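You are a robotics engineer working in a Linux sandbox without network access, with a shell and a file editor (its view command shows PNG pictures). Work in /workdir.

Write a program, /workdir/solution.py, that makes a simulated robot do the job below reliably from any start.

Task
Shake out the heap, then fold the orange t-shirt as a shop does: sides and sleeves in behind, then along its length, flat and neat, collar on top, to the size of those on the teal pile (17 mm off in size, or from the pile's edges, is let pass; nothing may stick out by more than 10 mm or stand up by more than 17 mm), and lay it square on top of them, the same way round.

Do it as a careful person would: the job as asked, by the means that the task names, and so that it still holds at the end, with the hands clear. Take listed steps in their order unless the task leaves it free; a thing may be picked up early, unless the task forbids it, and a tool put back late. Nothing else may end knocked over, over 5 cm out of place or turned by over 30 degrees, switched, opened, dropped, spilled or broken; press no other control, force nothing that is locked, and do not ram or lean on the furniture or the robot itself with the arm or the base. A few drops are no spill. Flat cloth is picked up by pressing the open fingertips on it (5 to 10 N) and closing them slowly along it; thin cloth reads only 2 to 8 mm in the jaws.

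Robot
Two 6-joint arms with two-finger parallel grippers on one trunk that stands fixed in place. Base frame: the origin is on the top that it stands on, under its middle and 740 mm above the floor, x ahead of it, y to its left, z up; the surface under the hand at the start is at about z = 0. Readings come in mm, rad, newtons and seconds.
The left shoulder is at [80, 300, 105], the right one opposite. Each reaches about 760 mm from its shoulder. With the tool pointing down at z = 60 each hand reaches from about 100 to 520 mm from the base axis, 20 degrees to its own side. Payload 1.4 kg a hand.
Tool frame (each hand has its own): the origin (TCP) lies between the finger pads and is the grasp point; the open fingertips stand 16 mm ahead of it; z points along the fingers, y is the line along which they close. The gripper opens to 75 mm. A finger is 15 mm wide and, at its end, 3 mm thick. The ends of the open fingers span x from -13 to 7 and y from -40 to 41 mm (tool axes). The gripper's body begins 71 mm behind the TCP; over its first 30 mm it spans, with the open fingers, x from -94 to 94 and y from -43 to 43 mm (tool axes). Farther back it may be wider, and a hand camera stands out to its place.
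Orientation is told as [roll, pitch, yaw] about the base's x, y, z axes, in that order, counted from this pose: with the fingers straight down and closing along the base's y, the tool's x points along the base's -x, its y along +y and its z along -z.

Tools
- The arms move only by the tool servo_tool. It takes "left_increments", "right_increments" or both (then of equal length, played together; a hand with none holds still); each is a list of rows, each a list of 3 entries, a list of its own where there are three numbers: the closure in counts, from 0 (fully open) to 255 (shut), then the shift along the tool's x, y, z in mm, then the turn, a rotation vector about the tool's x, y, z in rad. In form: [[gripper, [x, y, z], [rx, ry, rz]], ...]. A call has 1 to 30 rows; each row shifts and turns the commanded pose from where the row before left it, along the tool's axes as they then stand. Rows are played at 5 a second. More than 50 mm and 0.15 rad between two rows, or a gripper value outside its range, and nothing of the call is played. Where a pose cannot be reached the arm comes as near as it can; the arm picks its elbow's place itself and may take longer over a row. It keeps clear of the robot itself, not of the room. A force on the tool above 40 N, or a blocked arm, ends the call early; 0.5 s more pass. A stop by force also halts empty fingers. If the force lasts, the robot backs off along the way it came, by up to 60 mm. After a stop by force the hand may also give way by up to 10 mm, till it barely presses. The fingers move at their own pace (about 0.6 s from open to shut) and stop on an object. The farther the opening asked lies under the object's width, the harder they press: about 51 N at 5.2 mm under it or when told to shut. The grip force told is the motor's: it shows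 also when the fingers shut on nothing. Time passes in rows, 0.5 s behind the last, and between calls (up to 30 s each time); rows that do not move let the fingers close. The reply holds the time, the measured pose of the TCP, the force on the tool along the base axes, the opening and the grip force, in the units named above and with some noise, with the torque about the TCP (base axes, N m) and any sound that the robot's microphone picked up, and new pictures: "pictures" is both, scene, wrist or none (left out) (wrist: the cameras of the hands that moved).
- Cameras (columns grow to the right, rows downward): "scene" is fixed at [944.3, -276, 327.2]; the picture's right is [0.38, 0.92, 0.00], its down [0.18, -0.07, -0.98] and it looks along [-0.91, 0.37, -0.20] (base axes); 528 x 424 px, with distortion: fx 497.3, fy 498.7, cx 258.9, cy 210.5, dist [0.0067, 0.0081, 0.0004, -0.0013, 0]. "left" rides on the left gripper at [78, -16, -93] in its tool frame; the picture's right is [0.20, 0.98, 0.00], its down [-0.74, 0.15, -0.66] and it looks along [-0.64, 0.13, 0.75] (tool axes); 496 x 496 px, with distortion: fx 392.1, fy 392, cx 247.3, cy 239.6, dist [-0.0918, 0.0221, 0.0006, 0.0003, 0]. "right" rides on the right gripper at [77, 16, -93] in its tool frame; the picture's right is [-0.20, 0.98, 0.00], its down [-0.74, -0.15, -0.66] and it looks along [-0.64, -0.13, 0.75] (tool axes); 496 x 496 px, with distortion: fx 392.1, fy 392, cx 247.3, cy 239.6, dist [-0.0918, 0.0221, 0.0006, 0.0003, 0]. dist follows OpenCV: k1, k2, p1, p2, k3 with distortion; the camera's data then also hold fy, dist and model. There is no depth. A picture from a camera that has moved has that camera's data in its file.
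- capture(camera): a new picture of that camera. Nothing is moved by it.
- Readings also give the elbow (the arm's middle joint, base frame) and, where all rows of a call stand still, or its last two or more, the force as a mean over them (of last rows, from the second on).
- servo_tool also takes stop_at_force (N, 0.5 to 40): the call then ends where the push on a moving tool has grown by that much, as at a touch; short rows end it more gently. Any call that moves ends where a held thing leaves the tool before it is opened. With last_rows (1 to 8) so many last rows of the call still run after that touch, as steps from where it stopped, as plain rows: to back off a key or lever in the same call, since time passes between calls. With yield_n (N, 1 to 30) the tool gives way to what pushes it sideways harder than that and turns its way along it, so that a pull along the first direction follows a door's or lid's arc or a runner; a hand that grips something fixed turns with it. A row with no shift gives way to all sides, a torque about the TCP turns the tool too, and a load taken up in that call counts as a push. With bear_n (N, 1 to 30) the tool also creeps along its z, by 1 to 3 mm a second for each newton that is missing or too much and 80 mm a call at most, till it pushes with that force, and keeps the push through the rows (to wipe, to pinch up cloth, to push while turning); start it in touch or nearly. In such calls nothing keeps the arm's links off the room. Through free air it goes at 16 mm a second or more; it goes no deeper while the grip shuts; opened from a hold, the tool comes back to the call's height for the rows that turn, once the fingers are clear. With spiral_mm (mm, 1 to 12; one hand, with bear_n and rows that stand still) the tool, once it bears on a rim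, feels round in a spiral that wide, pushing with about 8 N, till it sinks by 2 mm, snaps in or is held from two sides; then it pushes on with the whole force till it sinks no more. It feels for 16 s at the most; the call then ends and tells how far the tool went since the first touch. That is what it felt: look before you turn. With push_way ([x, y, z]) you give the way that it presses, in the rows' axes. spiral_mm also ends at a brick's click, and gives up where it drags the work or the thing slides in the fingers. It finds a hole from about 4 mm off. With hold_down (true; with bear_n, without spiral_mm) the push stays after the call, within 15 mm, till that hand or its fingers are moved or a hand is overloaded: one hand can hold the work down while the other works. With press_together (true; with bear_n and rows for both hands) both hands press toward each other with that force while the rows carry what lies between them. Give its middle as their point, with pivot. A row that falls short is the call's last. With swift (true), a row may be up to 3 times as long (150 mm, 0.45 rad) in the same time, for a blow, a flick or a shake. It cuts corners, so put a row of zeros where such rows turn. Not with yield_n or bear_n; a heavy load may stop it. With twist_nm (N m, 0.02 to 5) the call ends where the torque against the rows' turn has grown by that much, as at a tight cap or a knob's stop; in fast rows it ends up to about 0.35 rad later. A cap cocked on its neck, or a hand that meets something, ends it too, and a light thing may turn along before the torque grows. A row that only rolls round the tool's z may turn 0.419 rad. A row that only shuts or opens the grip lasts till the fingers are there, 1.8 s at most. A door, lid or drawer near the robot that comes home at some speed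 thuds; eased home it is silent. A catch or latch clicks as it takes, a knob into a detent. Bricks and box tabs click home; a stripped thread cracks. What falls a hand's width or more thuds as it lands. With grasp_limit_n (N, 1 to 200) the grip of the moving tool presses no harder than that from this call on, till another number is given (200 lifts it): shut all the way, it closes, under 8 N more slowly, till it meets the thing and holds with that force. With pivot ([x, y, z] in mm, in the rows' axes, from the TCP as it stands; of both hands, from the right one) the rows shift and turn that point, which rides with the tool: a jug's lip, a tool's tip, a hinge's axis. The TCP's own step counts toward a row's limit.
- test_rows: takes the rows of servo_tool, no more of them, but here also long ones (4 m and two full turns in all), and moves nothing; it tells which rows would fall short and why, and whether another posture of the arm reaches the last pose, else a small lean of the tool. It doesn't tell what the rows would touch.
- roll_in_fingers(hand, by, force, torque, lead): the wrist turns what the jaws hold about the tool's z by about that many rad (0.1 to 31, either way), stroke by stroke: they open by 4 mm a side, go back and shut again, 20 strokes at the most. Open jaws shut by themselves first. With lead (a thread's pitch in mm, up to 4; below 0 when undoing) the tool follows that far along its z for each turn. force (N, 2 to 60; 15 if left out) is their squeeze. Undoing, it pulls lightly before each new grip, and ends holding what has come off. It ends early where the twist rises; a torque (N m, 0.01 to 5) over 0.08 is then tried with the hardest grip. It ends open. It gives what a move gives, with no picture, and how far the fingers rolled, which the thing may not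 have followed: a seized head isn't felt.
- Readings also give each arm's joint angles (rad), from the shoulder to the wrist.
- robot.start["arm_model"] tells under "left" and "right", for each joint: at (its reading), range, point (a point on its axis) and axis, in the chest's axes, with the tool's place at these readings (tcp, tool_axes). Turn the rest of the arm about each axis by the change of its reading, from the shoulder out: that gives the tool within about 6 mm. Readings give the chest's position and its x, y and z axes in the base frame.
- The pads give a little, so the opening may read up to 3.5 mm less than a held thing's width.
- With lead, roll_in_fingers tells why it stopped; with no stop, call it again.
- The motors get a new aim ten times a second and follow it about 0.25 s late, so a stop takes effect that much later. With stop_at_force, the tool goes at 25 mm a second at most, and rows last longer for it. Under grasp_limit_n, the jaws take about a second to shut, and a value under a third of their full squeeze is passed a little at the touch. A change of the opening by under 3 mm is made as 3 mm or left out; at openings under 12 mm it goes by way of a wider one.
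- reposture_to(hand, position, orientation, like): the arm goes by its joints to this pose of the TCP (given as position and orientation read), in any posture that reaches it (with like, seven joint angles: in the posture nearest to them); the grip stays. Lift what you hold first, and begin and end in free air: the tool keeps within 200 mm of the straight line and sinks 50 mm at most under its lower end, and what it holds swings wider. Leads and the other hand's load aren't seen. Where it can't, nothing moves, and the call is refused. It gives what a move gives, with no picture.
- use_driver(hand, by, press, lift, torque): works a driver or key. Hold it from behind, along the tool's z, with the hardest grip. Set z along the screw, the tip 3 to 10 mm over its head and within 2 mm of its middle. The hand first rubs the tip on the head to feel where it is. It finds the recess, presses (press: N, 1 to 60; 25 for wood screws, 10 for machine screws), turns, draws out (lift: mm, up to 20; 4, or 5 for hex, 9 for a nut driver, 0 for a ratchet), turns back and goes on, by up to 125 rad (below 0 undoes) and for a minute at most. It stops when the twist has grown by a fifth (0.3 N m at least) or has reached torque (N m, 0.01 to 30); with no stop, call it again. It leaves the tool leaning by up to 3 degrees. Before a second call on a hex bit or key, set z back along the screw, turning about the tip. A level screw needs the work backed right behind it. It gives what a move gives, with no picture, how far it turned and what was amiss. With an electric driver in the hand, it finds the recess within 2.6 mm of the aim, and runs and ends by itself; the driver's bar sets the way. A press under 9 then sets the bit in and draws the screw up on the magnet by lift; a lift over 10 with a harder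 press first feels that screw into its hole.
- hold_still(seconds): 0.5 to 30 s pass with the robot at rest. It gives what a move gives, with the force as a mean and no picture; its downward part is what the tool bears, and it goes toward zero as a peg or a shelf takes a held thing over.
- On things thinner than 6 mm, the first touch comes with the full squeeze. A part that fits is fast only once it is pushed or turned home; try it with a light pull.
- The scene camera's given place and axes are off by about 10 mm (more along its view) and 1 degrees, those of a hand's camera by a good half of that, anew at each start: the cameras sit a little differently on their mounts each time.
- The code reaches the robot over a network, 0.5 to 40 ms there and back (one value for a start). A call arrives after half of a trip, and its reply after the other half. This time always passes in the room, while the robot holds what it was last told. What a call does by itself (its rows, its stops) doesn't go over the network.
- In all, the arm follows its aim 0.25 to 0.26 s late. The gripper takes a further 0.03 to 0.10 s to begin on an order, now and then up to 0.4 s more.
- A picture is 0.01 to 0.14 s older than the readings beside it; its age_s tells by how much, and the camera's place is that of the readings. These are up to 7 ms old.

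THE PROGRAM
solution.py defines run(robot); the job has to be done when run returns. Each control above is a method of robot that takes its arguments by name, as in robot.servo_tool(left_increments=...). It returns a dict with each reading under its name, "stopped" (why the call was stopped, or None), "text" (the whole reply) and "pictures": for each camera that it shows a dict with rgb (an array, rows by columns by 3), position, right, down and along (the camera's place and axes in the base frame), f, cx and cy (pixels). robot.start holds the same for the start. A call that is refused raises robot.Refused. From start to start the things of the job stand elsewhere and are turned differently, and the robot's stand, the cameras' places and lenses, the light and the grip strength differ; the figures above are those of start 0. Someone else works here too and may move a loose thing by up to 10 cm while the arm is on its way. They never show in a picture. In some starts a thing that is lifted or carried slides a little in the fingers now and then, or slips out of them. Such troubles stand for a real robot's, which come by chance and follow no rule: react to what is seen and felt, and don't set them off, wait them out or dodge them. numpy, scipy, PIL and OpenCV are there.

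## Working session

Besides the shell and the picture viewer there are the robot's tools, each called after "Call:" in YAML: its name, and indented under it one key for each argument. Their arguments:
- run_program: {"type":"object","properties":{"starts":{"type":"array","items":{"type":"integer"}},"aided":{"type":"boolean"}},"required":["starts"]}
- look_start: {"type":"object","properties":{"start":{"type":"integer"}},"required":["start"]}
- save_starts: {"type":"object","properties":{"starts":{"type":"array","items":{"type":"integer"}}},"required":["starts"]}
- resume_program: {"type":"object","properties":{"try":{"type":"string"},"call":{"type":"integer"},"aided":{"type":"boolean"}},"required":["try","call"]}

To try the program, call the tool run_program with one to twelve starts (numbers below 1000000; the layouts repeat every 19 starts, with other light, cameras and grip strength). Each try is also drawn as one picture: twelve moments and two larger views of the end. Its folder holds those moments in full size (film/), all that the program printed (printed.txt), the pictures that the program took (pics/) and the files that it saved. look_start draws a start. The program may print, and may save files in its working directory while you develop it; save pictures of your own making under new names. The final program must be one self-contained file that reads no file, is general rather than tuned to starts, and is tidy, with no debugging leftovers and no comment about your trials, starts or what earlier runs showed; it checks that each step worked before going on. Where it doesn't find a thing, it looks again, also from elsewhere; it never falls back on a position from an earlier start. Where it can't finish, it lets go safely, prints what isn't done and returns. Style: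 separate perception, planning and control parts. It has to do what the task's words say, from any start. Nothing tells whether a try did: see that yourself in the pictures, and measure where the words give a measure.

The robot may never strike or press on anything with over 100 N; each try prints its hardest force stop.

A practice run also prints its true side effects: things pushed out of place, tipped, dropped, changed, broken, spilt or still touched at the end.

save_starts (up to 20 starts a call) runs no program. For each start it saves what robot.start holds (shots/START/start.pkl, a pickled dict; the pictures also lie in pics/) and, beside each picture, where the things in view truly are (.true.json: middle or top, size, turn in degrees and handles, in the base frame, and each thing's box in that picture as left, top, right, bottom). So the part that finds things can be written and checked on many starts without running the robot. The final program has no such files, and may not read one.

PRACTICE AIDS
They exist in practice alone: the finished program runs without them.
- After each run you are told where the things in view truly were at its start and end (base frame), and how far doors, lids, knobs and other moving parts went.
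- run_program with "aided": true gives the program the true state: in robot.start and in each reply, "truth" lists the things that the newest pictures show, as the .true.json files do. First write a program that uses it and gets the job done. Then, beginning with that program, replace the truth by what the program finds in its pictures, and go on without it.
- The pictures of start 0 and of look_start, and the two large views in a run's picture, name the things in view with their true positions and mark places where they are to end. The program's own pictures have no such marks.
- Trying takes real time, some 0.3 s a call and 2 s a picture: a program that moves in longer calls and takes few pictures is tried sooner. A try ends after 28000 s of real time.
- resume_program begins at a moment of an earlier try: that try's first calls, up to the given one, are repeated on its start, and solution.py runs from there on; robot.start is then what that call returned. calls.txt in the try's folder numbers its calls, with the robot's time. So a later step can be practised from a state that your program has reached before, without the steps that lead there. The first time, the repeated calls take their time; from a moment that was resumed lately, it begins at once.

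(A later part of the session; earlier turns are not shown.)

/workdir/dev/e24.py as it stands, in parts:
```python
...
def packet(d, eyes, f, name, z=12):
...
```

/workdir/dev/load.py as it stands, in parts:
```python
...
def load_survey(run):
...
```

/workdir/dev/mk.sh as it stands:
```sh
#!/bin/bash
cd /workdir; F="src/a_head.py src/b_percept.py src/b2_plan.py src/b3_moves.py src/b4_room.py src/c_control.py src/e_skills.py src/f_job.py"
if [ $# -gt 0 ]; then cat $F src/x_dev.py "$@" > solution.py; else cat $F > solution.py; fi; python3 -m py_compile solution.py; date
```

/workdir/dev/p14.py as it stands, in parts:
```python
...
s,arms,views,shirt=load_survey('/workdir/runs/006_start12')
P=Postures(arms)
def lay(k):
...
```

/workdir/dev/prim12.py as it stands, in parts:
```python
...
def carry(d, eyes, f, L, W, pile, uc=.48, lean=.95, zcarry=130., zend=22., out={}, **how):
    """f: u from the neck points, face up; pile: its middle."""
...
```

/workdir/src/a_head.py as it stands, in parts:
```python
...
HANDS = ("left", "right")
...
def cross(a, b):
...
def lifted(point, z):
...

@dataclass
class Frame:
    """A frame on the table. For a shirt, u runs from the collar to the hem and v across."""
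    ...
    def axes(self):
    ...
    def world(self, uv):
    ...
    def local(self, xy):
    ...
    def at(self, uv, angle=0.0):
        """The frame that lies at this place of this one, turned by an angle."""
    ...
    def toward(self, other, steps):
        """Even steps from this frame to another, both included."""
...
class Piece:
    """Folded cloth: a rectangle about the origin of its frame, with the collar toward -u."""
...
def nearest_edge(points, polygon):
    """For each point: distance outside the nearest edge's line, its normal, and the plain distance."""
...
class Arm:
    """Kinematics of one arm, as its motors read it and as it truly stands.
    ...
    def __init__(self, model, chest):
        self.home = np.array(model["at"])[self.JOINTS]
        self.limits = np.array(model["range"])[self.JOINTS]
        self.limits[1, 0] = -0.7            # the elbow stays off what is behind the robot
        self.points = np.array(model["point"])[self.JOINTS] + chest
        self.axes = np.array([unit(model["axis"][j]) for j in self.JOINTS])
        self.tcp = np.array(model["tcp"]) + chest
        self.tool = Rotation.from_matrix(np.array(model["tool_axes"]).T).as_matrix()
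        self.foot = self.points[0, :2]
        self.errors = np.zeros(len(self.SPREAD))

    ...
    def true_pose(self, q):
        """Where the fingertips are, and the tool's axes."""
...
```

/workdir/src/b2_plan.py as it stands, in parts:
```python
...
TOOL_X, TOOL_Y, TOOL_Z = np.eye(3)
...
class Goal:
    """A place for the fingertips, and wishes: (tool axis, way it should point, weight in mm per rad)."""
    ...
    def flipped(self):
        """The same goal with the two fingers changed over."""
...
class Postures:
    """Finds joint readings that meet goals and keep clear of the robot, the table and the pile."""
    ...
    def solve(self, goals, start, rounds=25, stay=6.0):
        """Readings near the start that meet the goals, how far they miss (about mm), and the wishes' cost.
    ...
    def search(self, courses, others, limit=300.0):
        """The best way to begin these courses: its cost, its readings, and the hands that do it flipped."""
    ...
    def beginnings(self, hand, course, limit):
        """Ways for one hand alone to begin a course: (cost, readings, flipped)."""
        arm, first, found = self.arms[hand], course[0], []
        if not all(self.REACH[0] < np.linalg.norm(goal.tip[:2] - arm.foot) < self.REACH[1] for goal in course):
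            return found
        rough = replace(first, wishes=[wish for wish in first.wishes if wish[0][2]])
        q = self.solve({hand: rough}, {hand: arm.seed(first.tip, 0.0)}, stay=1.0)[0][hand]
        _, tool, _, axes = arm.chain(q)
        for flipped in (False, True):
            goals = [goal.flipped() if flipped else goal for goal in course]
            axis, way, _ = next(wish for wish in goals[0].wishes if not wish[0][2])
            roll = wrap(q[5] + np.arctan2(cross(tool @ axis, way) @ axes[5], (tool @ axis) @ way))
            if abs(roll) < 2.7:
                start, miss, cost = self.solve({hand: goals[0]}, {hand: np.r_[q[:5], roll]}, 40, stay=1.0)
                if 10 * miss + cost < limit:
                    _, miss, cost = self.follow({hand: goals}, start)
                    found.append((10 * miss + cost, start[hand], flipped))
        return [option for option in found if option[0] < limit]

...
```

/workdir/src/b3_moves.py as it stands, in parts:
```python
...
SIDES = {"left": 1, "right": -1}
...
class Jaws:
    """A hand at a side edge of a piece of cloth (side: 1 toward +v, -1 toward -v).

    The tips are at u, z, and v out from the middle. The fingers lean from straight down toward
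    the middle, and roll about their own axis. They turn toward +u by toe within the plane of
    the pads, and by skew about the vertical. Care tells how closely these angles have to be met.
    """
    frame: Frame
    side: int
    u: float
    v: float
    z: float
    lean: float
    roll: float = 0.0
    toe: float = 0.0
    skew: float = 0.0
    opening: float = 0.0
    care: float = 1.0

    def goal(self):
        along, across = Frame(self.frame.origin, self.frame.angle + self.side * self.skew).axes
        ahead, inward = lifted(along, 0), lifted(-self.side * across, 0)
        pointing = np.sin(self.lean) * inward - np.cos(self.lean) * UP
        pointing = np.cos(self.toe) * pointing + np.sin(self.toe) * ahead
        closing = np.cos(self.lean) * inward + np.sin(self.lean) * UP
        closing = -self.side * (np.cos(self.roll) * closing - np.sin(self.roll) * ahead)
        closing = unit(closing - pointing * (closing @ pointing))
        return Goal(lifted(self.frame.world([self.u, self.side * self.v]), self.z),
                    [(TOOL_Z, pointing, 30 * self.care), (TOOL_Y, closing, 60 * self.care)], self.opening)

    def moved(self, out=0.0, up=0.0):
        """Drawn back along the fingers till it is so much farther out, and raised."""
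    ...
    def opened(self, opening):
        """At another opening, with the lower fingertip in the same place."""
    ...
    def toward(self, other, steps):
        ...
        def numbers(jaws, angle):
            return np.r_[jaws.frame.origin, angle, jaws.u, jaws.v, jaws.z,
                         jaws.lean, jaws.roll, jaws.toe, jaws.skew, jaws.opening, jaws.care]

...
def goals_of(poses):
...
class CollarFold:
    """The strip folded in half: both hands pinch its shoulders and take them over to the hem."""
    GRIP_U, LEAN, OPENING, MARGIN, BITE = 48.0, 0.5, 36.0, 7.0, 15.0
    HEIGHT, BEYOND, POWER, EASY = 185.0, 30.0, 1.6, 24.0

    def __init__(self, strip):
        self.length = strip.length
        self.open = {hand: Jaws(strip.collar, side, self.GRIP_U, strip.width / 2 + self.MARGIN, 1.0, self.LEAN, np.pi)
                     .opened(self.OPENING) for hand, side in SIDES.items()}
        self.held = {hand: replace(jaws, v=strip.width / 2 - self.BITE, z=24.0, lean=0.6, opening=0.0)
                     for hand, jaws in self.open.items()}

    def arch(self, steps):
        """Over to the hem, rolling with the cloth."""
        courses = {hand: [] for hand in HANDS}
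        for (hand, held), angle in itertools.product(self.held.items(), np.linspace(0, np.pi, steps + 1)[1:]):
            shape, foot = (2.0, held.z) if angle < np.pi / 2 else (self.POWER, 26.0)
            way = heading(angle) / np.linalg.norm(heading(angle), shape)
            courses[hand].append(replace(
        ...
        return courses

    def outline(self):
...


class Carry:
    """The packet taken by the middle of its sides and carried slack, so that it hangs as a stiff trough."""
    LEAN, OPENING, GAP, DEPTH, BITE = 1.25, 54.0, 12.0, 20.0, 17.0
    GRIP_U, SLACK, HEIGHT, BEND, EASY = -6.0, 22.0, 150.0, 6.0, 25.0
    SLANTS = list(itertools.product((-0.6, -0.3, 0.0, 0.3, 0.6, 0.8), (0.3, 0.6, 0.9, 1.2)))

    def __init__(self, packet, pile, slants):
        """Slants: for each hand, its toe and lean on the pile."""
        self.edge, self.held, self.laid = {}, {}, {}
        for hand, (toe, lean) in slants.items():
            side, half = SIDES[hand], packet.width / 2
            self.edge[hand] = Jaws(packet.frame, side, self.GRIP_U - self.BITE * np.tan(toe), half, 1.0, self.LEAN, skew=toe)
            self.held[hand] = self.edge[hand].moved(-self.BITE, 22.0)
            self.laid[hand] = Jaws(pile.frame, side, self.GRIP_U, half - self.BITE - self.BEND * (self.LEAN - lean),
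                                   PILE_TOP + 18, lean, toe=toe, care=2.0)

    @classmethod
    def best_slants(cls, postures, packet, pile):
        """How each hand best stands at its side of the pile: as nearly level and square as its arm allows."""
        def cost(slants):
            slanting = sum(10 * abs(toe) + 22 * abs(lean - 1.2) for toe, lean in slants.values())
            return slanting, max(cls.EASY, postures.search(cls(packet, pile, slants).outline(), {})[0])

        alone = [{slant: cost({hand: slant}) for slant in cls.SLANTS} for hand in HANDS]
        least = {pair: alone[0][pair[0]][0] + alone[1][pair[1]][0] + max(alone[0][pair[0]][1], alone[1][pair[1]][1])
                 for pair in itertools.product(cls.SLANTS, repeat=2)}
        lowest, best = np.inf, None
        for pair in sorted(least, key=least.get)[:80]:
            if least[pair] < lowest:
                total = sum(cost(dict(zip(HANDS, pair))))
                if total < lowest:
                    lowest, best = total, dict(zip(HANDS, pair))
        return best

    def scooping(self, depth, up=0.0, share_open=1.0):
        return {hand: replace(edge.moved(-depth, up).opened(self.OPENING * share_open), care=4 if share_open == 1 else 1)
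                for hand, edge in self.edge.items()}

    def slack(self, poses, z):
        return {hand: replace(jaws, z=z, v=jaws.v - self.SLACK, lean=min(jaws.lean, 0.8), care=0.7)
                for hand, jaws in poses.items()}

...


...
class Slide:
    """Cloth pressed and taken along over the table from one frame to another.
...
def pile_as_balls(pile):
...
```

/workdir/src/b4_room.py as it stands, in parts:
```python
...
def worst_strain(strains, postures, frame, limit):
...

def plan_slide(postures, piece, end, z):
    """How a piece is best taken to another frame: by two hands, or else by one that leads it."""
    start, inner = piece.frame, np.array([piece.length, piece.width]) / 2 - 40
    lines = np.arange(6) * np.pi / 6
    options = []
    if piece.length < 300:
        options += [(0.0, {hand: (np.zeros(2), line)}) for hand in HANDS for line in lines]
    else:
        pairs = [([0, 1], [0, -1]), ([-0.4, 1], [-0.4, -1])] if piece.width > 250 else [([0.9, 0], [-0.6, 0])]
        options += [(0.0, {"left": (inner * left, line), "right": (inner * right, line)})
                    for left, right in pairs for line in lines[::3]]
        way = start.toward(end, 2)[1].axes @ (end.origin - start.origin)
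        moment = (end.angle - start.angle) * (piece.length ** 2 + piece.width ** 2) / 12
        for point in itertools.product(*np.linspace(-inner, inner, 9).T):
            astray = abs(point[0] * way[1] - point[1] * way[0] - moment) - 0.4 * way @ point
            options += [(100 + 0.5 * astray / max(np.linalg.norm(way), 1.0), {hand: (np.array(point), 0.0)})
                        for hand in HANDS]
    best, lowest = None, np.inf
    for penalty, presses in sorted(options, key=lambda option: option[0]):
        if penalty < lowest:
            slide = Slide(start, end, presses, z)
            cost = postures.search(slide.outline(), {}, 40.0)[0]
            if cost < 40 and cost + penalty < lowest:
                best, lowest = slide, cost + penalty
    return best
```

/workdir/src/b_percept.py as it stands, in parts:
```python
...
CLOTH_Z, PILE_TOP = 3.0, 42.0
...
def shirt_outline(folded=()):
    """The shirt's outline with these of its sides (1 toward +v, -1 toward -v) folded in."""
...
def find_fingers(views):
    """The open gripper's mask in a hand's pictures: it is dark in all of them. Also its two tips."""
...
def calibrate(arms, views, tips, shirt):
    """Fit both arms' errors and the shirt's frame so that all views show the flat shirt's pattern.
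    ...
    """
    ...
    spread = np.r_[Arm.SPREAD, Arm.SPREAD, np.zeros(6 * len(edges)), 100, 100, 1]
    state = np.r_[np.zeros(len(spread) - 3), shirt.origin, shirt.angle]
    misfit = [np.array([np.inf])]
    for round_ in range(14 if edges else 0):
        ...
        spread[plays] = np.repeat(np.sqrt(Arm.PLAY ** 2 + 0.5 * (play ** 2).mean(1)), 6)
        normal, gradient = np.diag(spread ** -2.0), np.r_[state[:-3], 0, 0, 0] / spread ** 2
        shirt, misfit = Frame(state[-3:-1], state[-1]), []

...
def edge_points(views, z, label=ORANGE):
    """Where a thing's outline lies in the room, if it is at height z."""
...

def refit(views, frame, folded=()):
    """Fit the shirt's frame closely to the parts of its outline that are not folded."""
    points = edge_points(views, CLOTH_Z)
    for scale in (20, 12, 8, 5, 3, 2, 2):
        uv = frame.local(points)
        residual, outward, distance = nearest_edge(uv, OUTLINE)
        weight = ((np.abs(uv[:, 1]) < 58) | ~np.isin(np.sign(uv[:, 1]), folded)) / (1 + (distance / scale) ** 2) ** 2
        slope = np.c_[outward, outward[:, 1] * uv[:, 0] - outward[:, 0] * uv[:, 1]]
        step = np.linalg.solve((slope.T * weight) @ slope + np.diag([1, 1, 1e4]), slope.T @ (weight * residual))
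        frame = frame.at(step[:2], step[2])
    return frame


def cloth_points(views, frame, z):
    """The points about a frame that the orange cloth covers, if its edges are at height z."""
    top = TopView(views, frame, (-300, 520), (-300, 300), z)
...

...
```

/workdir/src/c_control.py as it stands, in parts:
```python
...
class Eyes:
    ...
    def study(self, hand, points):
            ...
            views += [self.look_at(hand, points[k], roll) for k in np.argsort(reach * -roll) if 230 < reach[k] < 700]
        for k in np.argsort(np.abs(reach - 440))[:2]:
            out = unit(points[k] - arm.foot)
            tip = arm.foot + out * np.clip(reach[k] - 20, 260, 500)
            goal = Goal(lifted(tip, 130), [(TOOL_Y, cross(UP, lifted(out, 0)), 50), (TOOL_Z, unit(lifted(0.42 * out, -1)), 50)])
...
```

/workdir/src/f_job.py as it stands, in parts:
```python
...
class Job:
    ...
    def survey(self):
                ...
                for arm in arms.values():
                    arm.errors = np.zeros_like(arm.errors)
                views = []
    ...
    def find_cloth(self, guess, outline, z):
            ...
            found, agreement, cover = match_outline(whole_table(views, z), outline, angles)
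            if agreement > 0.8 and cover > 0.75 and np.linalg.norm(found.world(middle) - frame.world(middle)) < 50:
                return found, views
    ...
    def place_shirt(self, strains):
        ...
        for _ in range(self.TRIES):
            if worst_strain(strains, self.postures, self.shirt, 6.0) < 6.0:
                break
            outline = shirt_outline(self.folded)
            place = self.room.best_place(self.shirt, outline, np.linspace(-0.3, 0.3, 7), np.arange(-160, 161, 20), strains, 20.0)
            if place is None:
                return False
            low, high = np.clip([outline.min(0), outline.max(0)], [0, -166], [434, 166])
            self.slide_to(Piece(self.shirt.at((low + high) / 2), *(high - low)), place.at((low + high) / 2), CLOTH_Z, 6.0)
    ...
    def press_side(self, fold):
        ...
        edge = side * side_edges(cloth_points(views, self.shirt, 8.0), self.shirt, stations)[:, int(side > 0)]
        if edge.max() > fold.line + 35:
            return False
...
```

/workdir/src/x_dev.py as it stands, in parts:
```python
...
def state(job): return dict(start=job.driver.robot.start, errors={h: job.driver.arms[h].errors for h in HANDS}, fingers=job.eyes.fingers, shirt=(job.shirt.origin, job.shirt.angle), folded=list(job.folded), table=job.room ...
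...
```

```bash
cd /workdir && cat > dev/q7.py <<'E'
exec(open('/workdir/dev/q3.py').read().split("if __name__")[0])
np.set_printoptions(precision=4)
USUAL=np.zeros(21); FL=Arm.FLEX.copy()
_c=Arm.correction
def corr(self,posture,errors=None):
    return _c(self,posture,(self.errors if errors is None else errors)+USUAL)
Arm.correction=corr
D=[]
for k in (14,6,1,5,2,3,12,16):
    s,arms,views,sh=load_survey(f'/workdir/runs/006_start{k}')
    D.append((k,arms,views,sh,{h:find_fingers([v for v in views if v.arm is arms[h]])[1] for h in HANDS}))
old={(k,h):[arms[h].true_pose(np.array(q))[0] for q in ((1.49,-0.52,2.75,0.42,1.51,-1.55),(.6,.3,1.7,.7,2,1),(.6,1.2,.8,.5,2.4,1))] for k,arms,*_ in D for h in HANDS}
for it in range(7):
    E=[]
    for k,arms,views,sh,tips in D:
        calibrate(arms,views,tips,sh); E+=[arms[h].errors for h in HANDS]
    E=np.array(E); m=E.mean(0); m[6:12]=0
    print(it,'mean/spread',(E.mean(0)/Arm.SPREAD).round(1),'\n   sd/spread',(E.std(0)/Arm.SPREAD).round(1))
    USUAL+=1.3*m*(it<6)
print(USUAL)
np.set_printoptions(precision=1)
for k,arms,*_ in D:
  for h in HANDS: print(k,h,[arms[h].true_pose(np.array(q))[0]-o for q,o in zip(((1.49,-0.52,2.75,0.42,1.51,-1.55),(.6,.3,1.7,.7,2,1),(.6,1.2,.8,.5,2.4,1)),old[k,h])])
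E
time python3 dev/q7.py
```

```text
0 mean/spread [ 0.3 -0.1 -0.3 -0.2  0.2 -0.1  0.1 -0.4 -0.5 -0.1  0.1 -0.  -0.1 -0.   0.1 -0.2 -1.   0.3  0.4  0.1  0. ] 
   sd/spread [0.5 0.3 0.2 1.1 0.7 0.6 0.9 0.7 1.  0.5 0.4 0.4 0.5 0.1 0.1 0.4 0.6 0.3 0.2 0.2 0.1]
1 mean/spread [-0.1  0.2  0.1  0.1 -0.1  0.   0.1 -0.4 -0.4 -0.1  0.1 -0.   0.   0.  -0.1 -0.1 -0.4  0.   0.2  0.2  0. ] 
   sd/spread [0.4 0.3 0.2 1.1 0.6 0.6 0.9 0.7 1.  0.5 0.4 0.4 0.5 0.1 0.1 0.4 0.6 0.3 0.2 0.2 0.1]
2 mean/spread [ 0.   0.1  0.  -0.   0.  -0.   0.1 -0.4 -0.4 -0.1  0.1 -0.  -0.  -0.   0.  -0.1 -0.3 -0.   0.1  0.2  0. ] 
   sd/spread [0.4 0.3 0.2 1.1 0.6 0.6 0.9 0.7 1.  0.5 0.4 0.4 0.5 0.1 0.1 0.4 0.6 0.3 0.2 0.2 0.1]
3 mean/spread [-0.   0.1  0.  -0.  -0.   0.   0.1 -0.4 -0.4 -0.1  0.1 -0.   0.   0.  -0.  -0.  -0.2 -0.   0.1  0.1  0. ] 
   sd/spread [0.4 0.3 0.2 1.1 0.6 0.6 0.9 0.7 1.  0.5 0.4 0.3 0.5 0.1 0.1 0.5 0.6 0.3 0.2 0.2 0.1]
4 mean/spread [ 0.   0.   0.  -0.  -0.   0.   0.1 -0.4 -0.4 -0.1  0.1 -0.   0.   0.   0.  -0.  -0.1 -0.   0.1  0.1  0. ] 
   sd/spread [0.4 0.3 0.2 1.1 0.6 0.6 0.9 0.7 1.  0.5 0.4 0.3 0.5 0.1 0.1 0.5 0.6 0.3 0.2 0.2 0.1]
5 mean/spread [ 0.   0.   0.  -0.  -0.   0.   0.1 -0.4 -0.4 -0.1  0.1 -0.   0.   0.   0.  -0.  -0.1 -0.   0.1  0.1  0. ] 
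   sd/spread [0.4 0.3 0.2 1.1 0.6 0.6 0.9 0.7 1.  0.5 0.4 0.3 0.5 0.1 0.1 0.5 0.6 0.3 0.2 0.2 0.1]
6 mean/spread [ 0.   0.   0.  -0.  -0.   0.   0.1 -0.4 -0.4 -0.1  0.1 -0.   0.   0.   0.  -0.  -0.  -0.   0.1  0.1  0. ] 
   sd/spread [0.4 0.3 0.2 1.1 0.6 0.6 0.9 0.7 1.  0.5 0.4 0.3 0.5 0.1 0.1 0.5 0.6 0.3 0.2 0.2 0.1]
[ 0.0037  0.006  -0.003  -0.0134  0.0064 -0.0036  0.      0.      0.      0.      0.      0.     -1.0565 -0.5193  3.0888 -0.0026 -0.013   0.0017  0.0065  0.0054  0.001 ]
14 left [array([  4.3,  35. , -15.1]), array([-10.3,  12.7,  -7.5]), array([-5.7,  9.8,  3.4])]
14 right [array([ 4. , -1.1, -0.3]), array([ 1.7, -2.3,  0.7]), array([ 2.8, -4.2, -1.4])]
6 left [array([ 0.9, -3.2,  2.5]), array([ 0.5, -1.6,  0.9]), array([-0.2, -1.5, -1.2])]
6 right [array([ 1.3,  0.9, -0.4]), array([ 0.3,  1. , -0.1]), array([-0.3,  0.9, -3.5])]
1 left [array([ 0.2, -0.5,  1.1]), array([-0.7,  0.7, -0. ]), array([-1.3,  0.5, -1.4])]
1 right [array([0.9, 2.5, 1.1]), array([ 1.2, -0. , -0.7]), array([ 0.7, -1. , -4.2])]
5 left [array([ 1.1, -1.7,  1.6]), array([0.6, 0.6, 0.4]), array([ 0.4,  1.3, -2. ])]
5 right [array([ 0.6, -2.9,  0.1]), array([-1.3, -1.7, -0.2]), array([-1.3, -1.5, -1.2])]
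2 left [array([ 1.5, -1.2, -0.4]), array([ 0.4, -0.3,  0.5]), array([ 0.9, -0.1, -0.2])]
2 right [array([1.6, 2.3, 0.3]), array([0.9, 0.4, 0.3]), array([ 1. , -0.3, -1. ])]
3 left [array([-0.9,  4.3, -0.3]), array([-3.1,  0.9, -1.9]), array([-4.4,  0.2, -6.8])]
3 right [array([-0.6,  1.5, -0.5]), array([1.6, 2.2, 0.2]), array([ 1.3,  2.3, -1.5])]
12 left [array([ 1.8, -0.9,  0.4]), array([ 0.7, -0.4, -0.1]), array([ 0.3,  0.4, -3. ])]
12 right [array([ 1.6, -6. , -5.1]), array([-1.6, -1.8, -0.9]), array([ 0.6, -1.5, -0.6])]
16 left [array([ 2.5, -0.4, -2.5]), array([ 0.8, -1. , -1.4]), array([ 1. , -0.6, -5.5])]
16 right [array([-0.4, -3.1, -1.2]), array([-1.9,  1.5,  0.8]), array([-2. ,  3.8,  0.3])]
real	0m56.572s
user	1m50.511s
sys	0m0.277s
```

```bash
cd /workdir && cat dev/p14.py dev/p18.py dev/p17.py; python3 dev/layouts.py
```

```text
exec(open('/workdir/dev/load.py').read()); exec(open('/workdir/dev/layouts.py').read().split("if __name__")[0])
import time
s,arms,views,shirt=load_survey('/workdir/runs/006_start12')
P=Postures(arms)
def lay(k):
    sh,p=L[k]; o=np.array(sh['own_corners'])[:,:2]; n=np.array(sh['neck'][:2],float); d=(o[0]+o[1])/2-n
    return Frame(n,bearing(d)), Piece(Frame(np.array(p['centre'][:2]),wrap(np.radians(p['yaw']-90))),229.,189.)
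park={h:Eyes.PARK for h in HANDS}
def breakdown(o,limit=2000):
    c,q,fl=P.search(o,{},limit); print('cost',round(min(c,9999)),fl)
    if q is None: return
    rows={h:[] for h in o}
    for gs in zip(*o.values()):
        gs={h:(g.flipped() if h in fl else g) for h,g in zip(o,gs)}
        q,m,cst=P.solve(gs,q)
        for h,g in gs.items():
            tool=arms[h].true_pose(q[h])[1]
            rows[h].append('%.0f/%.2f,%.2f'%(m,*[np.arccos(np.clip((tool@w[0])@w[1],-1,1)) for w in g.wishes])+(str(q[h][3:]) if m>1 or cst>20 else ''))
    for h in o: print('  ',h[0],' '.join(rows[h]))
exec(open('/workdir/dev/p14.py').read())
for k in map(int,sys.argv[1:]):
    sh,pile=lay(k); P.obstacles=pile_as_balls(pile); t=time.time()
    x,y=(400,-20) if sh.origin[1]>-300 else (450,-210)
    pk=Piece(Frame(np.array([x,y],float),-.5),226.,182.)
    sl=Carry.best_slants(Postures(arms),pk,pile)
    print(k,sl,round(time.time()-t,1),sl and [round(min(999,P.search(Carry(replace(pk,frame=Frame(np.array([x,y],float),a)),pile,sl).outline(),{})[0])) for a in np.arange(-.9,.1,.15)],flush=True)
exec(open('/workdir/dev/p14.py').read())
def fmt(f): return 'None' if f is None else '(%d,%d,%.2f)'%(*f.origin,f.angle)
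def sl(s): return None if s is None else {h[0]:p[0].round().tolist() for h,p in s.presses.items()}
def R(c): return round(min(999,c))
for k in map(int,sys.argv[1:]):
    sh,pile=lay(k); P.obstacles=pile_as_balls(pile); t=time.time()
    room=Room(arms,sh); room.set_pile(pile)
    S=[side_strain(1),side_strain(-1),collar_strain(436,178,201)]
    out=[k,fmt(sh),[R(n(P,sh,300)) for n in S]]
    for needs in (S,S[:2]):
        if worst_strain(needs,P,sh,5)<5: out.append('stay'); break
        f=room.best_place(sh,OUTLINE,np.linspace(-.3,.3,7),np.arange(-140,141,20),needs,20); out+=[fmt(f),round(time.time()-t)]
        if f is not None:
            out+=[[R(n(P,f,300)) for n in S],sl(plan_slide(P,Piece(sh.at([209,0]),451.,333.),f.at([209,0]),3.))]; sh=f; break
    st=Piece(sh.at([201,0]),436.,178.); need=[collar_strain(436,178)]
    if worst_strain(need,P,st.frame,10)>10:
        f=room.best_place(st.frame,st.outline,np.linspace(-.9,.9,13),np.arange(-200,201,25),need,45); out+=['| strip',fmt(f and f.at([-218,0])),round(time.time()-t)]
        if f: out+=[R(need[0](P,f,300)),sl(plan_slide(P,st,f,8.))]; st=replace(st,frame=f)
    pk=Piece(st.frame.at([218+22-113,0],np.pi),226.,182.)
    slants=Carry.best_slants(Postures(arms),replace(pk,frame=Frame(pk.frame.origin,-.45)),pile); need=carry_strain(pk,pile,slants)
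    f=room.best_place(pk.frame,pk.outline,wrap(np.arange(-.75,.2,.15)-pk.frame.angle),np.arange(-120,121,30),[need],25)
    out+=['| packet',fmt(pk.frame),fmt(f),round(time.time()-t)]
    if f:
        out+=[R(need(P,f,100)),list(slants.values()),sl(plan_slide(P,pk,f,8.))]
    print(*out,round(time.time()-t),flush=True)
 0 neck [88. 53.] ang   -12 | pile [335. 462.]  -14 collar 251 fold 408 left 391 right 262 | R collar 807 fold 830 left 904 right 717
 1 neck [ 99. -95.] ang     3 | pile [360. 358.]  -18 collar 213 fold 409 left 361 right 273 | R collar 719 fold 745 left 817 right 630
 2 neck [ 85. -32.] ang     2 | pile [337. 416.]  -14 collar 220 fold 398 left 364 right 255 | R collar 762 fold 790 left 861 right 675
 3 neck [ 256. -502.] ang    45 | pile [250.  57.]   42 collar 336 fold 321 left 215 right 402 | R collar 300 fold 513 left 445 right 383
 4 neck [ 88. -35.] ang     1 | pile [257. 483.]  -19 collar 238 fold 338 left 355 right 191 | R collar 825 fold 806 left 901 right 714
 5 neck [74.  0.] ang     2 | pile [352. 366.]    2 collar 189 fold 412 left 330 right 297 | R collar 686 fold 783 left 813 right 644
 6 neck [ 94. -74.] ang     0 | pile [396. 424.]   -1 collar 255 fold 466 left 402 right 336 | R collar 759 fold 851 left 885 right 713
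 7 neck [73. 37.] ang    -5 | pile [357. 452.]  -11 collar 254 fold 429 left 399 right 285 | R collar 796 fold 837 left 901 right 716
 8 neck [98. 29.] ang    -9 | pile [388. 449.]  -24 collar 297 fold 444 left 435 right 297 | R collar 826 fold 825 left 912 right 724
 9 neck [75. 24.] ang    -4 | pile [272. 439.]   35 collar 140 fold 367 left 268 right 273 | R collar 684 fold 860 left 831 right 713
10 neck [  95. -104.] ang     9 | pile [302. 387.]  -27 collar 197 fold 345 left 332 right 199 | R collar 752 fold 722 left 822 right 635
11 neck [ 98. -86.] ang    -0 | pile [375. 354.]   20 collar 208 fold 432 left 317 right 349 | R collar 649 fold 811 left 794 right 664
12 neck [92. 14.] ang    -6 | pile [400. 511.]  -17 collar 336 fold 483 left 475 right 335 | R collar 875 fold 898 left 973 right 786
13 neck [102. -46.] ang    -5 | pile [292. 377.]  -12 collar 157 fold 348 left 303 right 213 | R collar 711 fold 738 left 809 right 622
14 neck [ 131. -165.] ang     3 | pile [386. 287.]    8 collar 215 fold 439 left 323 right 355 | R collar 610 fold 746 left 749 right 599
15 neck [ 83. -57.] ang     4 | pile [339. 419.]   32 collar 192 fold 416 left 303 right 331 | R collar 683 fold 865 left 831 right 719
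16 neck [ 354. -511.] ang    58 | pile [219.  76.]   60 collar 338 fold 250 left 193 right 362 | R collar 295 fold 522 left 430 right 407
17 neck [79. -3.] ang     1 | pile [344. 417.]  -18 collar 232 fold 401 left 375 right 256 | R collar 772 fold 787 left 865 right 677
18 neck [ 343. -491.] ang    55 | pile [215.  96.]   41 collar 287 fold 273 left 163 right 350 | R collar 329 fold 529 left 476 right 391
```

```bash
cd /workdir && python3 - <<'E'
def sub(f,a,b,n=1):
    s=open(f).read(); assert s.count(a)>=1,(f,a); open(f,'w').write(s.replace(a,b) if n==0 else s.replace(a,b,n))
open('/workdir/dev/ed.py','w').write('''def sub(f,a,b,n=1):
    f='/workdir/src/'+f; s=open(f).read(); assert s.count(a)>=1,(f,a); open(f,'w').write(s.replace(a,b) if n==0 else s.replace(a,b,n))
def between(f,a,b,new):
    f='/workdir/src/'+f; s=open(f).read(); i=s.index(a); j=s.index(b,i) if b else len(s); open(f,'w').write(s[:i]+new+s[j:])
''')
exec(open('/workdir/dev/ed.py').read())
sub('a_head.py',"    FLEX =","    USUAL = np.r_[0, 0.006, -0.003, np.zeros(11), 3, 0, -0.013, 0, 0.0065, 0.0054, 0]\n    FLEX =")
sub('a_head.py',"self.errors = np.zeros(len(self.SPREAD))","self.errors = self.USUAL")
sub('b_percept.py',"    state = np.r_[np.zeros(len(spread) - 3), shirt.origin, shirt.angle]\n","    state = usual = np.r_[Arm.USUAL, Arm.USUAL, np.zeros(6 * len(edges)), shirt.origin, shirt.angle]\n")
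sub('b_percept.py',"np.r_[state[:-3], 0, 0, 0] / spread ** 2","(state - usual) / spread ** 2")
sub('f_job.py',"arm.errors = np.zeros_like(arm.errors)","arm.errors = Arm.USUAL")
sub('b2_plan.py',"if wish[0][2]])","if not wish[0][:2].any()])")
sub('b3_moves.py','''    the pads, and by skew about the vertical. Care tells how closely these angles have to be met.
''','''    the pads, and by skew about the vertical. Care tells how closely these angles have to be met,
    and hold how closely the edge that lies in the fingers has to keep its way.
''')
sub('b3_moves.py',"    care: float = 1.0\n","    care: float = 1.0\n    hold: float = 0.0\n")
sub('b3_moves.py','''        return Goal(lifted(self.frame.world([self.u, self.side * self.v]), self.z),
                    [(TOOL_Z, pointing, 30 * self.care), (TOOL_Y, closing, 60 * self.care)], self.opening)
''','''        edge = lifted(self.frame.axes[0], 0)
        edge_in_tool = np.array([cross(closing, pointing), closing, pointing]) @ edge
        return Goal(lifted(self.frame.world([self.u, self.side * self.v]), self.z),
                    [(TOOL_Z, pointing, 30 * self.care), (TOOL_Y, closing, 60 * self.care),
                     (edge_in_tool, edge, self.hold)], self.opening)
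''')
sub('b3_moves.py',"jaws.opening, jaws.care]","jaws.opening, jaws.care, jaws.hold]")
between('b3_moves.py','class Carry:','@dataclass\nclass Slide','''class Carry:
    """The packet taken by the middle of its sides and carried slack, so that it hangs as a stiff trough."""
    LEAN, OPENING, GAP, DEPTH, BITE = 1.25, 54.0, 12.0, 20.0, 17.0
    GRIP_U, SLACK, HEIGHT, HOLD, EASY = -6.0, 22.0, 140.0, 150.0, 25.0
    TOES = np.arange(-0.6, 0.85, 0.2)

    def __init__(self, packet, pile, toes):
        self.edge, self.held, self.laid = {}, {}, {}
        for hand, toe in toes.items():
            side, half = SIDES[hand], packet.width / 2
            self.edge[hand] = Jaws(packet.frame, side, self.GRIP_U - self.BITE * np.tan(toe), half, 1.0, self.LEAN, skew=toe)
            self.held[hand] = self.edge[hand].moved(-self.BITE, 22.0)
            self.laid[hand] = Jaws(pile.frame, side, self.GRIP_U, half - self.BITE, PILE_TOP + 18, 1.2,
                                   toe=toe, care=0.5, hold=self.HOLD)

    @classmethod
    def best_toes(cls, postures, packet, pile):
        """How each hand best stands at its side of the pile: as nearly square as its arm allows."""
        def cost(toes):
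            return sum(10 * abs(toe) for toe in toes.values()), postures.search(cls(packet, pile, toes).outline(), {})[0]

        alone = [{toe: cost({hand: toe}) for toe in cls.TOES} for hand in HANDS]
        least = {pair: alone[0][pair[0]][0] + alone[1][pair[1]][0] + max(alone[0][pair[0]][1], alone[1][pair[1]][1])
                 for pair in itertools.product(cls.TOES, repeat=2)}
        lowest, best = np.inf, None
        for pair in sorted(least, key=least.get)[:40]:
            if least[pair] < lowest:
                total = sum(cost(dict(zip(HANDS, pair))))
                if total < lowest:
                    lowest, best = total, dict(zip(HANDS, pair))
        return best

    def scooping(self, depth, up=0.0, share_open=1.0):
        return {hand: replace(edge.moved(-depth, up).opened(self.OPENING * share_open), care=4 if share_open == 1 else 1)
                for hand, edge in self.edge.items()}

    def slack(self, poses, z):
        return {hand: replace(jaws, z=z, v=jaws.v - self.SLACK, lean=0.8, toe=self.laid[hand].toe, skew=0.0,
                              care=0.4, hold=self.HOLD) for hand, jaws in poses.items()}

    def outline(self):
        up, over = self.slack(self.held, self.HEIGHT), self.slack(self.laid, self.HEIGHT)
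        return goals_of({hand: [self.scooping(-self.GAP)[hand], self.scooping(self.DEPTH)[hand], up[hand]]
                         + up[hand].toward(over[hand], 4) + [laid, replace(laid.moved(40, 10), hold=0.0)]
                         for hand, laid in self.laid.items()})


''')
for f in ('f_job.py','b4_room.py','x_dev.py'):
    sub(f,'slants','toes',0)
E
cat > dev/p18.py <<'E'
exec(open('/workdir/dev/p14.py').read())
def detail(carry):
    o=carry.outline(); c,q,fl=P.search(o,{},2000)
    if q is None: return print('none')
    rows={h:[] for h in o}
    for gs in zip(*o.values()):
        gs={h:(g.flipped() if h in fl else g) for h,g in zip(o,gs)}
        q,m,cst=P.solve(gs,q)
        for h,g in gs.items():
            tool=arms[h].true_pose(q[h])[1]; w=g.wishes[2]
            rows[h].append('%.0f/e%.2f/l%.2f'%(m,np.arccos(np.clip((tool@w[0])@w[1],-1,1)),np.arcsin(abs(tool[2,1]))))
    for h in o: print('    ',h[0],' '.join(rows[h]))
for k in map(int,sys.argv[1:]):
    sh,pile=lay(k); P.obstacles=pile_as_balls(pile); t=time.time()
    x,y=(400,-20) if sh.origin[1]>-300 else (450,-210)
    pk=Piece(Frame(np.array([x,y],float),pile.frame.angle/4-.45),226.,182.)
    sl=Carry.best_toes(Postures(arms),pk,pile)
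    print(k,sl and np.round(list(sl.values()),1),round(time.time()-t,1),sl and [round(min(999,P.search(Carry(replace(pk,frame=Frame(np.array([x,y],float),a)),pile,sl).outline(),{})[0])) for a in np.arange(-.9,.1,.15)],flush=True)
    if sl: detail(Carry(pk,pile,sl))
E
export OMP_NUM_THREADS=1; (python3 dev/p18.py 0 1 2 3 4 5 6 7 8 > /tmp/a.txt & python3 dev/p18.py 9 10 11 13 14 15 16 17 18 > /tmp/b.txt; wait); cat /tmp/a.txt /tmp/b.txt
```

```text
0 [0.8 0. ] 4.7 [45, 39, 35, 33, 33, 34, 34]
     l 2/e0.01/l1.24 2/e0.01/l1.24 0/e0.00/l0.88 0/e0.00/l0.81 0/e0.00/l0.78 0/e0.00/l0.73 0/e0.01/l0.50 0/e0.02/l0.70 0/e0.47/l1.14
     r 2/e0.01/l1.24 2/e0.01/l1.24 0/e0.00/l0.94 0/e0.00/l0.84 0/e0.00/l0.84 0/e0.00/l0.90 0/e0.01/l1.22 0/e0.00/l1.15 0/e0.04/l1.17
1 [ 0.8 -0.2] 3.1 [36, 35, 44, 32, 24, 27, 25]
     l 3/e0.06/l1.21 2/e0.01/l1.24 0/e0.00/l0.88 0/e0.00/l0.81 0/e0.00/l0.80 0/e0.00/l0.76 0/e0.00/l0.75 0/e0.01/l1.00 0/e0.25/l1.16
     r 3/e0.01/l1.24 2/e0.01/l1.24 0/e0.00/l0.94 0/e0.00/l0.83 0/e0.00/l0.82 0/e0.00/l0.85 0/e0.00/l0.94 0/e0.00/l1.12 0/e0.03/l1.18
2 [0.8 0. ] 3.4 [45, 39, 35, 29, 29, 29, 29]
     l 2/e0.01/l1.24 2/e0.01/l1.24 0/e0.00/l0.88 0/e0.00/l0.81 0/e0.00/l0.79 0/e0.00/l0.75 0/e0.01/l0.64 0/e0.02/l0.85 0/e0.36/l1.15
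     r 2/e0.01/l1.24 2/e0.01/l1.24 0/e0.00/l0.94 0/e0.00/l0.83 0/e0.00/l0.83 0/e0.00/l0.87 0/e0.00/l1.02 0/e0.00/l1.13 0/e0.03/l1.18
3 [0.4 0. ] 2.9 [53, 41, 43, 41, 29, 29, 40]
     l 2/e0.02/l1.24 2/e0.02/l1.24 0/e0.01/l1.18 0/e0.00/l0.87 0/e0.00/l0.80 0/e0.00/l0.80 1/e0.08/l0.93 0/e0.01/l1.16 0/e0.30/l0.95
     r 2/e0.01/l1.24 2/e0.01/l1.24 0/e0.00/l0.84 0/e0.00/l0.80 0/e0.00/l0.80 0/e0.00/l0.80 1/e0.00/l0.81 0/e0.00/l1.17 0/e0.10/l1.19
4 [ 0.6 -0.4] 14.1 [90, 89, 90, 92, 128, 130, 128]
     l 3/e0.01/l1.24 3/e0.01/l1.24 0/e0.00/l0.86 0/e0.00/l0.80 0/e0.00/l0.75 0/e0.01/l0.46 2/e0.01/l0.10 5/e0.03/l0.42 1/e0.87/l1.09
     r 3/e0.18/l1.27 3/e0.11/l1.25 0/e0.01/l1.43 0/e0.00/l0.94 0/e0.00/l0.85 0/e0.00/l0.89 2/e0.07/l1.14 5/e0.20/l0.93 1/e0.33/l0.96
5 [0.6 0. ] 2.6 [45, 39, 35, 23, 23, 23, 23]
     l 2/e0.01/l1.24 2/e0.01/l1.24 0/e0.00/l0.88 0/e0.00/l0.80 0/e0.00/l0.79 0/e0.00/l0.78 0/e0.00/l0.77 0/e0.00/l1.15 0/e0.17/l1.17
     r 2/e0.01/l1.24 2/e0.01/l1.24 0/e0.00/l0.94 0/e0.00/l0.84 0/e0.00/l0.83 0/e0.00/l0.87 0/e0.01/l1.03 0/e0.00/l1.13 0/e0.05/l1.18
6 [0.6 0.2] 2.9 [31, 43, 41, 28, 28, 28, 28]
     l 2/e0.01/l1.24 2/e0.01/l1.24 1/e0.00/l0.88 0/e0.00/l0.80 0/e0.00/l0.79 0/e0.00/l0.77 0/e0.00/l0.75 0/e0.02/l0.96 0/e0.28/l1.16
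     r 2/e0.01/l1.24 2/e0.01/l1.24 1/e0.00/l1.22 0/e0.00/l0.90 0/e0.00/l0.86 0/e0.00/l0.90 0/e0.01/l1.22 0/e0.00/l1.15 0/e0.06/l1.18
7 [0.8 0. ] 2.9 [45, 39, 35, 30, 30, 30, 31]
     l 2/e0.01/l1.24 2/e0.01/l1.24 0/e0.00/l0.88 0/e0.00/l0.81 0/e0.00/l0.78 0/e0.00/l0.74 0/e0.01/l0.63 0/e0.02/l0.81 0/e0.37/l1.15
     r 2/e0.01/l1.24 2/e0.01/l1.24 0/e0.00/l0.94 0/e0.00/l0.84 0/e0.00/l0.84 0/e0.00/l0.90 0/e0.01/l1.25 0/e0.00/l1.15 0/e0.06/l1.17
8 [0.8 0. ] 3.0 [45, 40, 37, 36, 36, 37, 37]
     l 2/e0.01/l1.24 2/e0.01/l1.24 1/e0.00/l0.88 0/e0.00/l0.81 0/e0.00/l0.77 0/e0.00/l0.73 0/e0.01/l0.42 0/e0.03/l0.60 0/e0.50/l1.15
     r 2/e0.01/l1.24 2/e0.01/l1.24 1/e0.00/l1.31 0/e0.00/l0.92 0/e0.00/l0.86 0/e0.00/l0.90 0/e0.00/l1.22 0/e0.00/l1.15 0/e0.03/l1.17
9 [0.  0.2] 2.6 [110, 82, 70, 67, 35, 38, 55]
     l 2/e0.01/l1.24 2/e0.01/l1.24 2/e0.00/l0.84 0/e0.00/l0.79 0/e0.00/l0.78 0/e0.03/l0.54 0/e0.04/l0.30 0/e0.02/l0.77 0/e0.53/l1.08
     r 2/e0.14/l1.23 2/e0.02/l1.24 2/e0.01/l1.39 0/e0.00/l0.92 0/e0.01/l0.97 0/e0.01/l1.11 0/e0.01/l1.23 0/e0.00/l1.25 0/e0.06/l1.24
10 [ 0.8 -0.4] 8.6 [34, 34, 34, 34, 34, 34, 36]
     l 2/e0.01/l1.24 2/e0.01/l1.24 0/e0.00/l0.87 0/e0.00/l0.81 0/e0.00/l0.78 0/e0.00/l0.74 0/e0.01/l0.42 0/e0.02/l0.68 0/e0.52/l1.13
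     r 2/e0.02/l1.24 2/e0.01/l1.24 0/e0.00/l0.92 0/e0.00/l0.81 0/e0.00/l0.81 0/e0.00/l0.83 0/e0.00/l0.91 0/e0.00/l1.13 0/e0.03/l1.18
11 [0. 0.] 3.7 [93, 121, 62, 36, 37, 39, 39]
     l 2/e0.02/l1.24 2/e0.01/l1.24 2/e0.02/l0.88 0/e0.00/l0.78 0/e0.00/l0.79 0/e0.01/l0.71 0/e0.05/l0.51 0/e0.02/l0.92 0/e0.34/l1.13
     r 2/e0.04/l1.24 2/e0.02/l1.24 2/e0.00/l1.41 0/e0.00/l1.05 0/e0.02/l1.09 0/e0.01/l1.18 0/e0.01/l1.27 0/e0.01/l1.31 0/e0.11/l1.25
13 [0.8 0. ] 3.8 [45, 39, 35, 26, 27, 27, 27]
     l 2/e0.01/l1.24 2/e0.01/l1.24 0/e0.00/l0.88 0/e0.00/l0.81 0/e0.00/l0.79 0/e0.00/l0.75 0/e0.01/l0.66 0/e0.01/l0.92 0/e0.33/l1.14
     r 2/e0.01/l1.24 2/e0.01/l1.24 0/e0.00/l0.94 0/e0.00/l0.83 0/e0.00/l0.82 0/e0.00/l0.84 0/e0.00/l0.90 0/e0.00/l1.13 0/e0.02/l1.18
14 [0.2 0. ] 2.9 [83, 84, 78, 66, 77, 92, 149]
     l 5/e0.08/l1.17 2/e0.01/l1.24 0/e0.00/l0.84 0/e0.00/l0.80 0/e0.00/l0.79 0/e0.00/l0.79 0/e0.00/l0.79 0/e0.00/l1.16 0/e0.16/l1.17
     r 5/e0.01/l1.24 2/e0.01/l1.24 0/e0.00/l0.94 0/e0.00/l0.84 0/e0.00/l0.83 0/e0.00/l0.86 0/e0.01/l0.98 0/e0.00/l1.12 0/e0.04/l1.19
15 [0.  0.2] 3.0 [110, 82, 64, 65, 35, 36, 60]
     l 2/e0.01/l1.24 2/e0.01/l1.24 2/e0.00/l0.84 0/e0.00/l0.79 0/e0.00/l0.79 0/e0.01/l0.69 0/e0.05/l0.46 0/e0.02/l0.89 0/e0.38/l1.12
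     r 2/e0.15/l1.22 2/e0.02/l1.24 2/e0.00/l1.36 0/e0.00/l0.92 0/e0.01/l1.02 0/e0.01/l1.15 0/e0.01/l1.26 0/e0.00/l1.28 0/e0.08/l1.25
16 [-0.4  0. ] 3.9 [999, 999, 145, 88, 61, 50, 48]
     l 1/e0.23/l1.26 1/e0.20/l1.25 1/e0.14/l1.49 0/e0.00/l0.81 0/e0.00/l0.69 0/e0.00/l0.73 1/e0.01/l0.31 0/e0.02/l0.23 0/e0.69/l0.87
     r 1/e0.01/l1.24 1/e0.01/l1.24 1/e0.00/l0.84 0/e0.00/l0.80 0/e0.01/l0.76 0/e0.04/l0.65 1/e0.12/l0.49 0/e0.05/l0.82 0/e0.31/l1.16
17 [0.8 0. ] 2.4 [45, 39, 35, 31, 31, 31, 31]
     l 2/e0.01/l1.24 2/e0.01/l1.24 1/e0.00/l0.88 0/e0.00/l0.81 0/e0.00/l0.78 0/e0.00/l0.74 0/e0.01/l0.57 0/e0.02/l0.78 0/e0.41/l1.15
     r 2/e0.01/l1.24 2/e0.01/l1.24 1/e0.00/l1.31 0/e0.00/l0.91 0/e0.00/l0.85 0/e0.00/l0.87 0/e0.00/l1.02 0/e0.00/l1.13 0/e0.02/l1.18
18 [0.4 0. ] 3.3 [53, 48, 50, 43, 38, 38, 35]
     l 2/e0.02/l1.24 2/e0.02/l1.24 0/e0.01/l1.18 0/e0.00/l0.88 0/e0.00/l0.80 0/e0.00/l0.80 0/e0.00/l0.77 1/e0.01/l0.68 1/e0.24/l0.57
     r 2/e0.01/l1.24 2/e0.01/l1.24 0/e0.00/l0.84 0/e0.00/l0.80 0/e0.00/l0.80 0/e0.00/l0.81 0/e0.00/l0.81 1/e0.00/l1.18 1/e0.09/l1.19
```

```bash
cd /workdir && python3 - <<'E'
exec(open('/workdir/dev/ed.py').read())
between('b_percept.py','def refit(','def cloth_points','''def refit(views, frame, folded=()):
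    """Fit the shirt's frame closely to its outline; the folded sides, which lie less exactly, count little."""
    points, outline = edge_points(views, CLOTH_Z), shirt_outline(folded)
    for scale in (20, 12, 8, 5, 3, 2, 2):
        uv = frame.local(points)
        residual, outward, distance = nearest_edge(uv, outline)
        loose = (np.abs(uv[:, 1]) > 58) & np.isin(np.sign(uv[:, 1]), folded)
        weight = np.where(loose, 0.03 / (1 + (distance / 15) ** 2) ** 2, 1 / (1 + (distance / scale) ** 2) ** 2)
        slope = np.c_[outward, outward[:, 1] * uv[:, 0] - outward[:, 0] * uv[:, 1]]
        step = np.linalg.solve((slope.T * weight) @ slope + np.diag([1, 1, 1e4]), slope.T @ (weight * residual))
        frame = frame.at(step[:2], step[2])
    return frame


''')
sub('f_job.py','cover > 0.75','cover > 0.65')
sub('f_job.py','edge.max() > fold.line + 35','edge.max() > fold.line + 45')
between('b4_room.py','def plan_slide(',None,'''def plan_slide(postures, piece, end, z):
    """How a piece is best taken to another frame: pulled by two hands, or else by one that leads it."""
    start, inner = piece.frame, np.array([piece.length, piece.width]) / 2 - 40
    way = start.toward(end, 2)[1].axes @ (end.origin - start.origin)
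    lines, options = np.arange(6) * np.pi / 6, []
    if piece.length < 300:
        options += [(0.0, {hand: (np.zeros(2), line)}) for hand in HANDS for line in lines]
    else:
        points = [inner * (u, v) for u in (-0.8, -0.3, 0.3, 1) for v in ((-1, 1) if piece.width > 250 else (0,))]
        for pair in itertools.permutations(points, 2):
            if np.linalg.norm(pair[0] - pair[1]) > 200:
                pulled = cv2.convexHull(np.float32([*pair, *(point - 10 * way for point in pair)]))
                pushed = [min(0, cv2.pointPolygonTest(pulled, corner, True)) for corner in piece.outline.tolist()]
                options += [(0.2 * np.linalg.norm(pushed), dict(zip(HANDS, zip(pair, (line, line))))) for line in lines[::3]]
        moment = (end.angle - start.angle) * (piece.length ** 2 + piece.width ** 2) / 12
        for point in itertools.product(*np.linspace(-inner, inner, 9).T):
            astray = abs(point[0] * way[1] - point[1] * way[0] - moment) - 0.4 * way @ point
            options += [(170 + 0.5 * astray / max(np.linalg.norm(way), 1.0), {hand: (np.array(point), 0.0)})
                        for hand in HANDS]
    best, lowest = None, np.inf
    for penalty, presses in sorted(options, key=lambda option: option[0]):
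        if penalty < lowest:
            slide = Slide(start, end, presses, z)
            cost = postures.search(slide.outline(), {}, 40.0)[0]
            if cost < 40 and cost + penalty < lowest:
                best, lowest = slide, cost + penalty
    return best
''')
sub('f_job.py','''            if worst_strain(strains, self.postures, self.shirt, 6.0) < 6.0:
                break
''','''            if worst_strain(strains, self.postures, self.shirt, 12.0) < 12.0:
                break
''')
sub('f_job.py','''            if place is None:
                return False
''','''            if place is None or np.abs(place.world(outline) - self.shirt.world(outline)).max() < 25:
                return place is not None
''')
sub('b3_moves.py','48.0, 0.5, 36.0, 7.0, 15.0','48.0, 0.5, 36.0, 7.0, 9.0')
between('c_control.py','        for k in np.argsort(np.abs(reach - 440))[:2]:','            out = unit','        for k in {np.abs(reach - distance).argmin() for distance in (230, 400, 520)}:\n')
sub('c_control.py','np.clip(reach[k] - 20, 260, 500)','np.clip(reach[k] - 40, 220, 500)')
E
sed -i 's/best_slants/best_toes/; s/list(slants.values())/np.round(list(slants.values()),1)/; s/,5)<5/,12)<12/; s/np.arange(-140,141,20)/np.arange(-160,161,20)/' dev/p17.py
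export OMP_NUM_THREADS=1; (python3 dev/p17.py 1 6 10 11  > /tmp/a.txt & python3 dev/p17.py 13 14 15 > /tmp/b.txt; wait); cat /tmp/a.txt /tmp/b.txt
```

```text
1 (99,-95,0.05) [-11, -5, 35] (99,-34,0.05) 7 [-10, -4, -1] {'l': [186.0, 126.0], 'r': [-148.0, 126.0]} | packet (426,-19,3.19) (396,-79,5.68) 12 -1 [0.8 0. ] {'r': [0.0, 0.0]} 13
6 (94,-74,0.00) [-11, 22, 36] (95,-34,0.10) 6 [-10, -7, -2] {'l': [186.0, 126.0], 'r': [-148.0, 126.0]} | packet (421,0,3.25) (421,29,5.98) 15 0 [0.6 0. ] {'r': [0.0, 0.0]} 16
10 (95,-104,0.16) [-11, -10, 36] (115,-43,0.16) 7 [-10, -9, 1] {'l': [186.0, 126.0], 'r': [-148.0, 126.0]} | packet (438,9,3.30) (378,-20,5.68) 30 16 [ 0.  -0.4] {'l': [0.0, 0.0]} 31
11 (98,-86,-0.01) [-10, 35, 34] (118,-46,-0.01) 5 [-10, -5, 1] {'l': [186.0, 126.0], 'r': [-148.0, 126.0]} | packet (445,-47,3.14) (415,12,5.98) 24 4 [0.2 0. ] {'r': [0.0, 0.0]} 25
13 (102,-46,-0.09) [-10, 17, 6] (101,-26,0.01) 3 [-10, -2, -1] {'l': [186.0, 126.0], 'r': [-148.0, 126.0]} | packet (429,-23,3.15) (429,36,5.53) 9 1 [0.8 0. ] {'l': [0.0, 0.0]} 10
14 (131,-165,0.04) [-11, -11, 999] (112,-45,0.14) 21 [-11, -10, 2] {'l': [186.0, 126.0], 'r': [-148.0, 126.0]} | packet (437,1,3.29) (407,-58,5.68) 26 -1 [0.2 0. ] {'r': [0.0, 0.0]} 27
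15 (83,-57,0.07) [-11, 2, 10] stay | strip (91,-33,0.07) 2 -3 {'l': [-142.0, 0.0], 'r': [178.0, 0.0]} | packet (435,-8,3.21) (405,-38,5.68) 7 0 [0.2 0.8] {'r': [0.0, 0.0]} 8
```

```bash
cd /workdir && echo "PICS |= {'lay_on_pile'}" > dev/e26.py && dev/mk.sh dev/e26.py
```

```text
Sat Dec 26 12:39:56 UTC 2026
```

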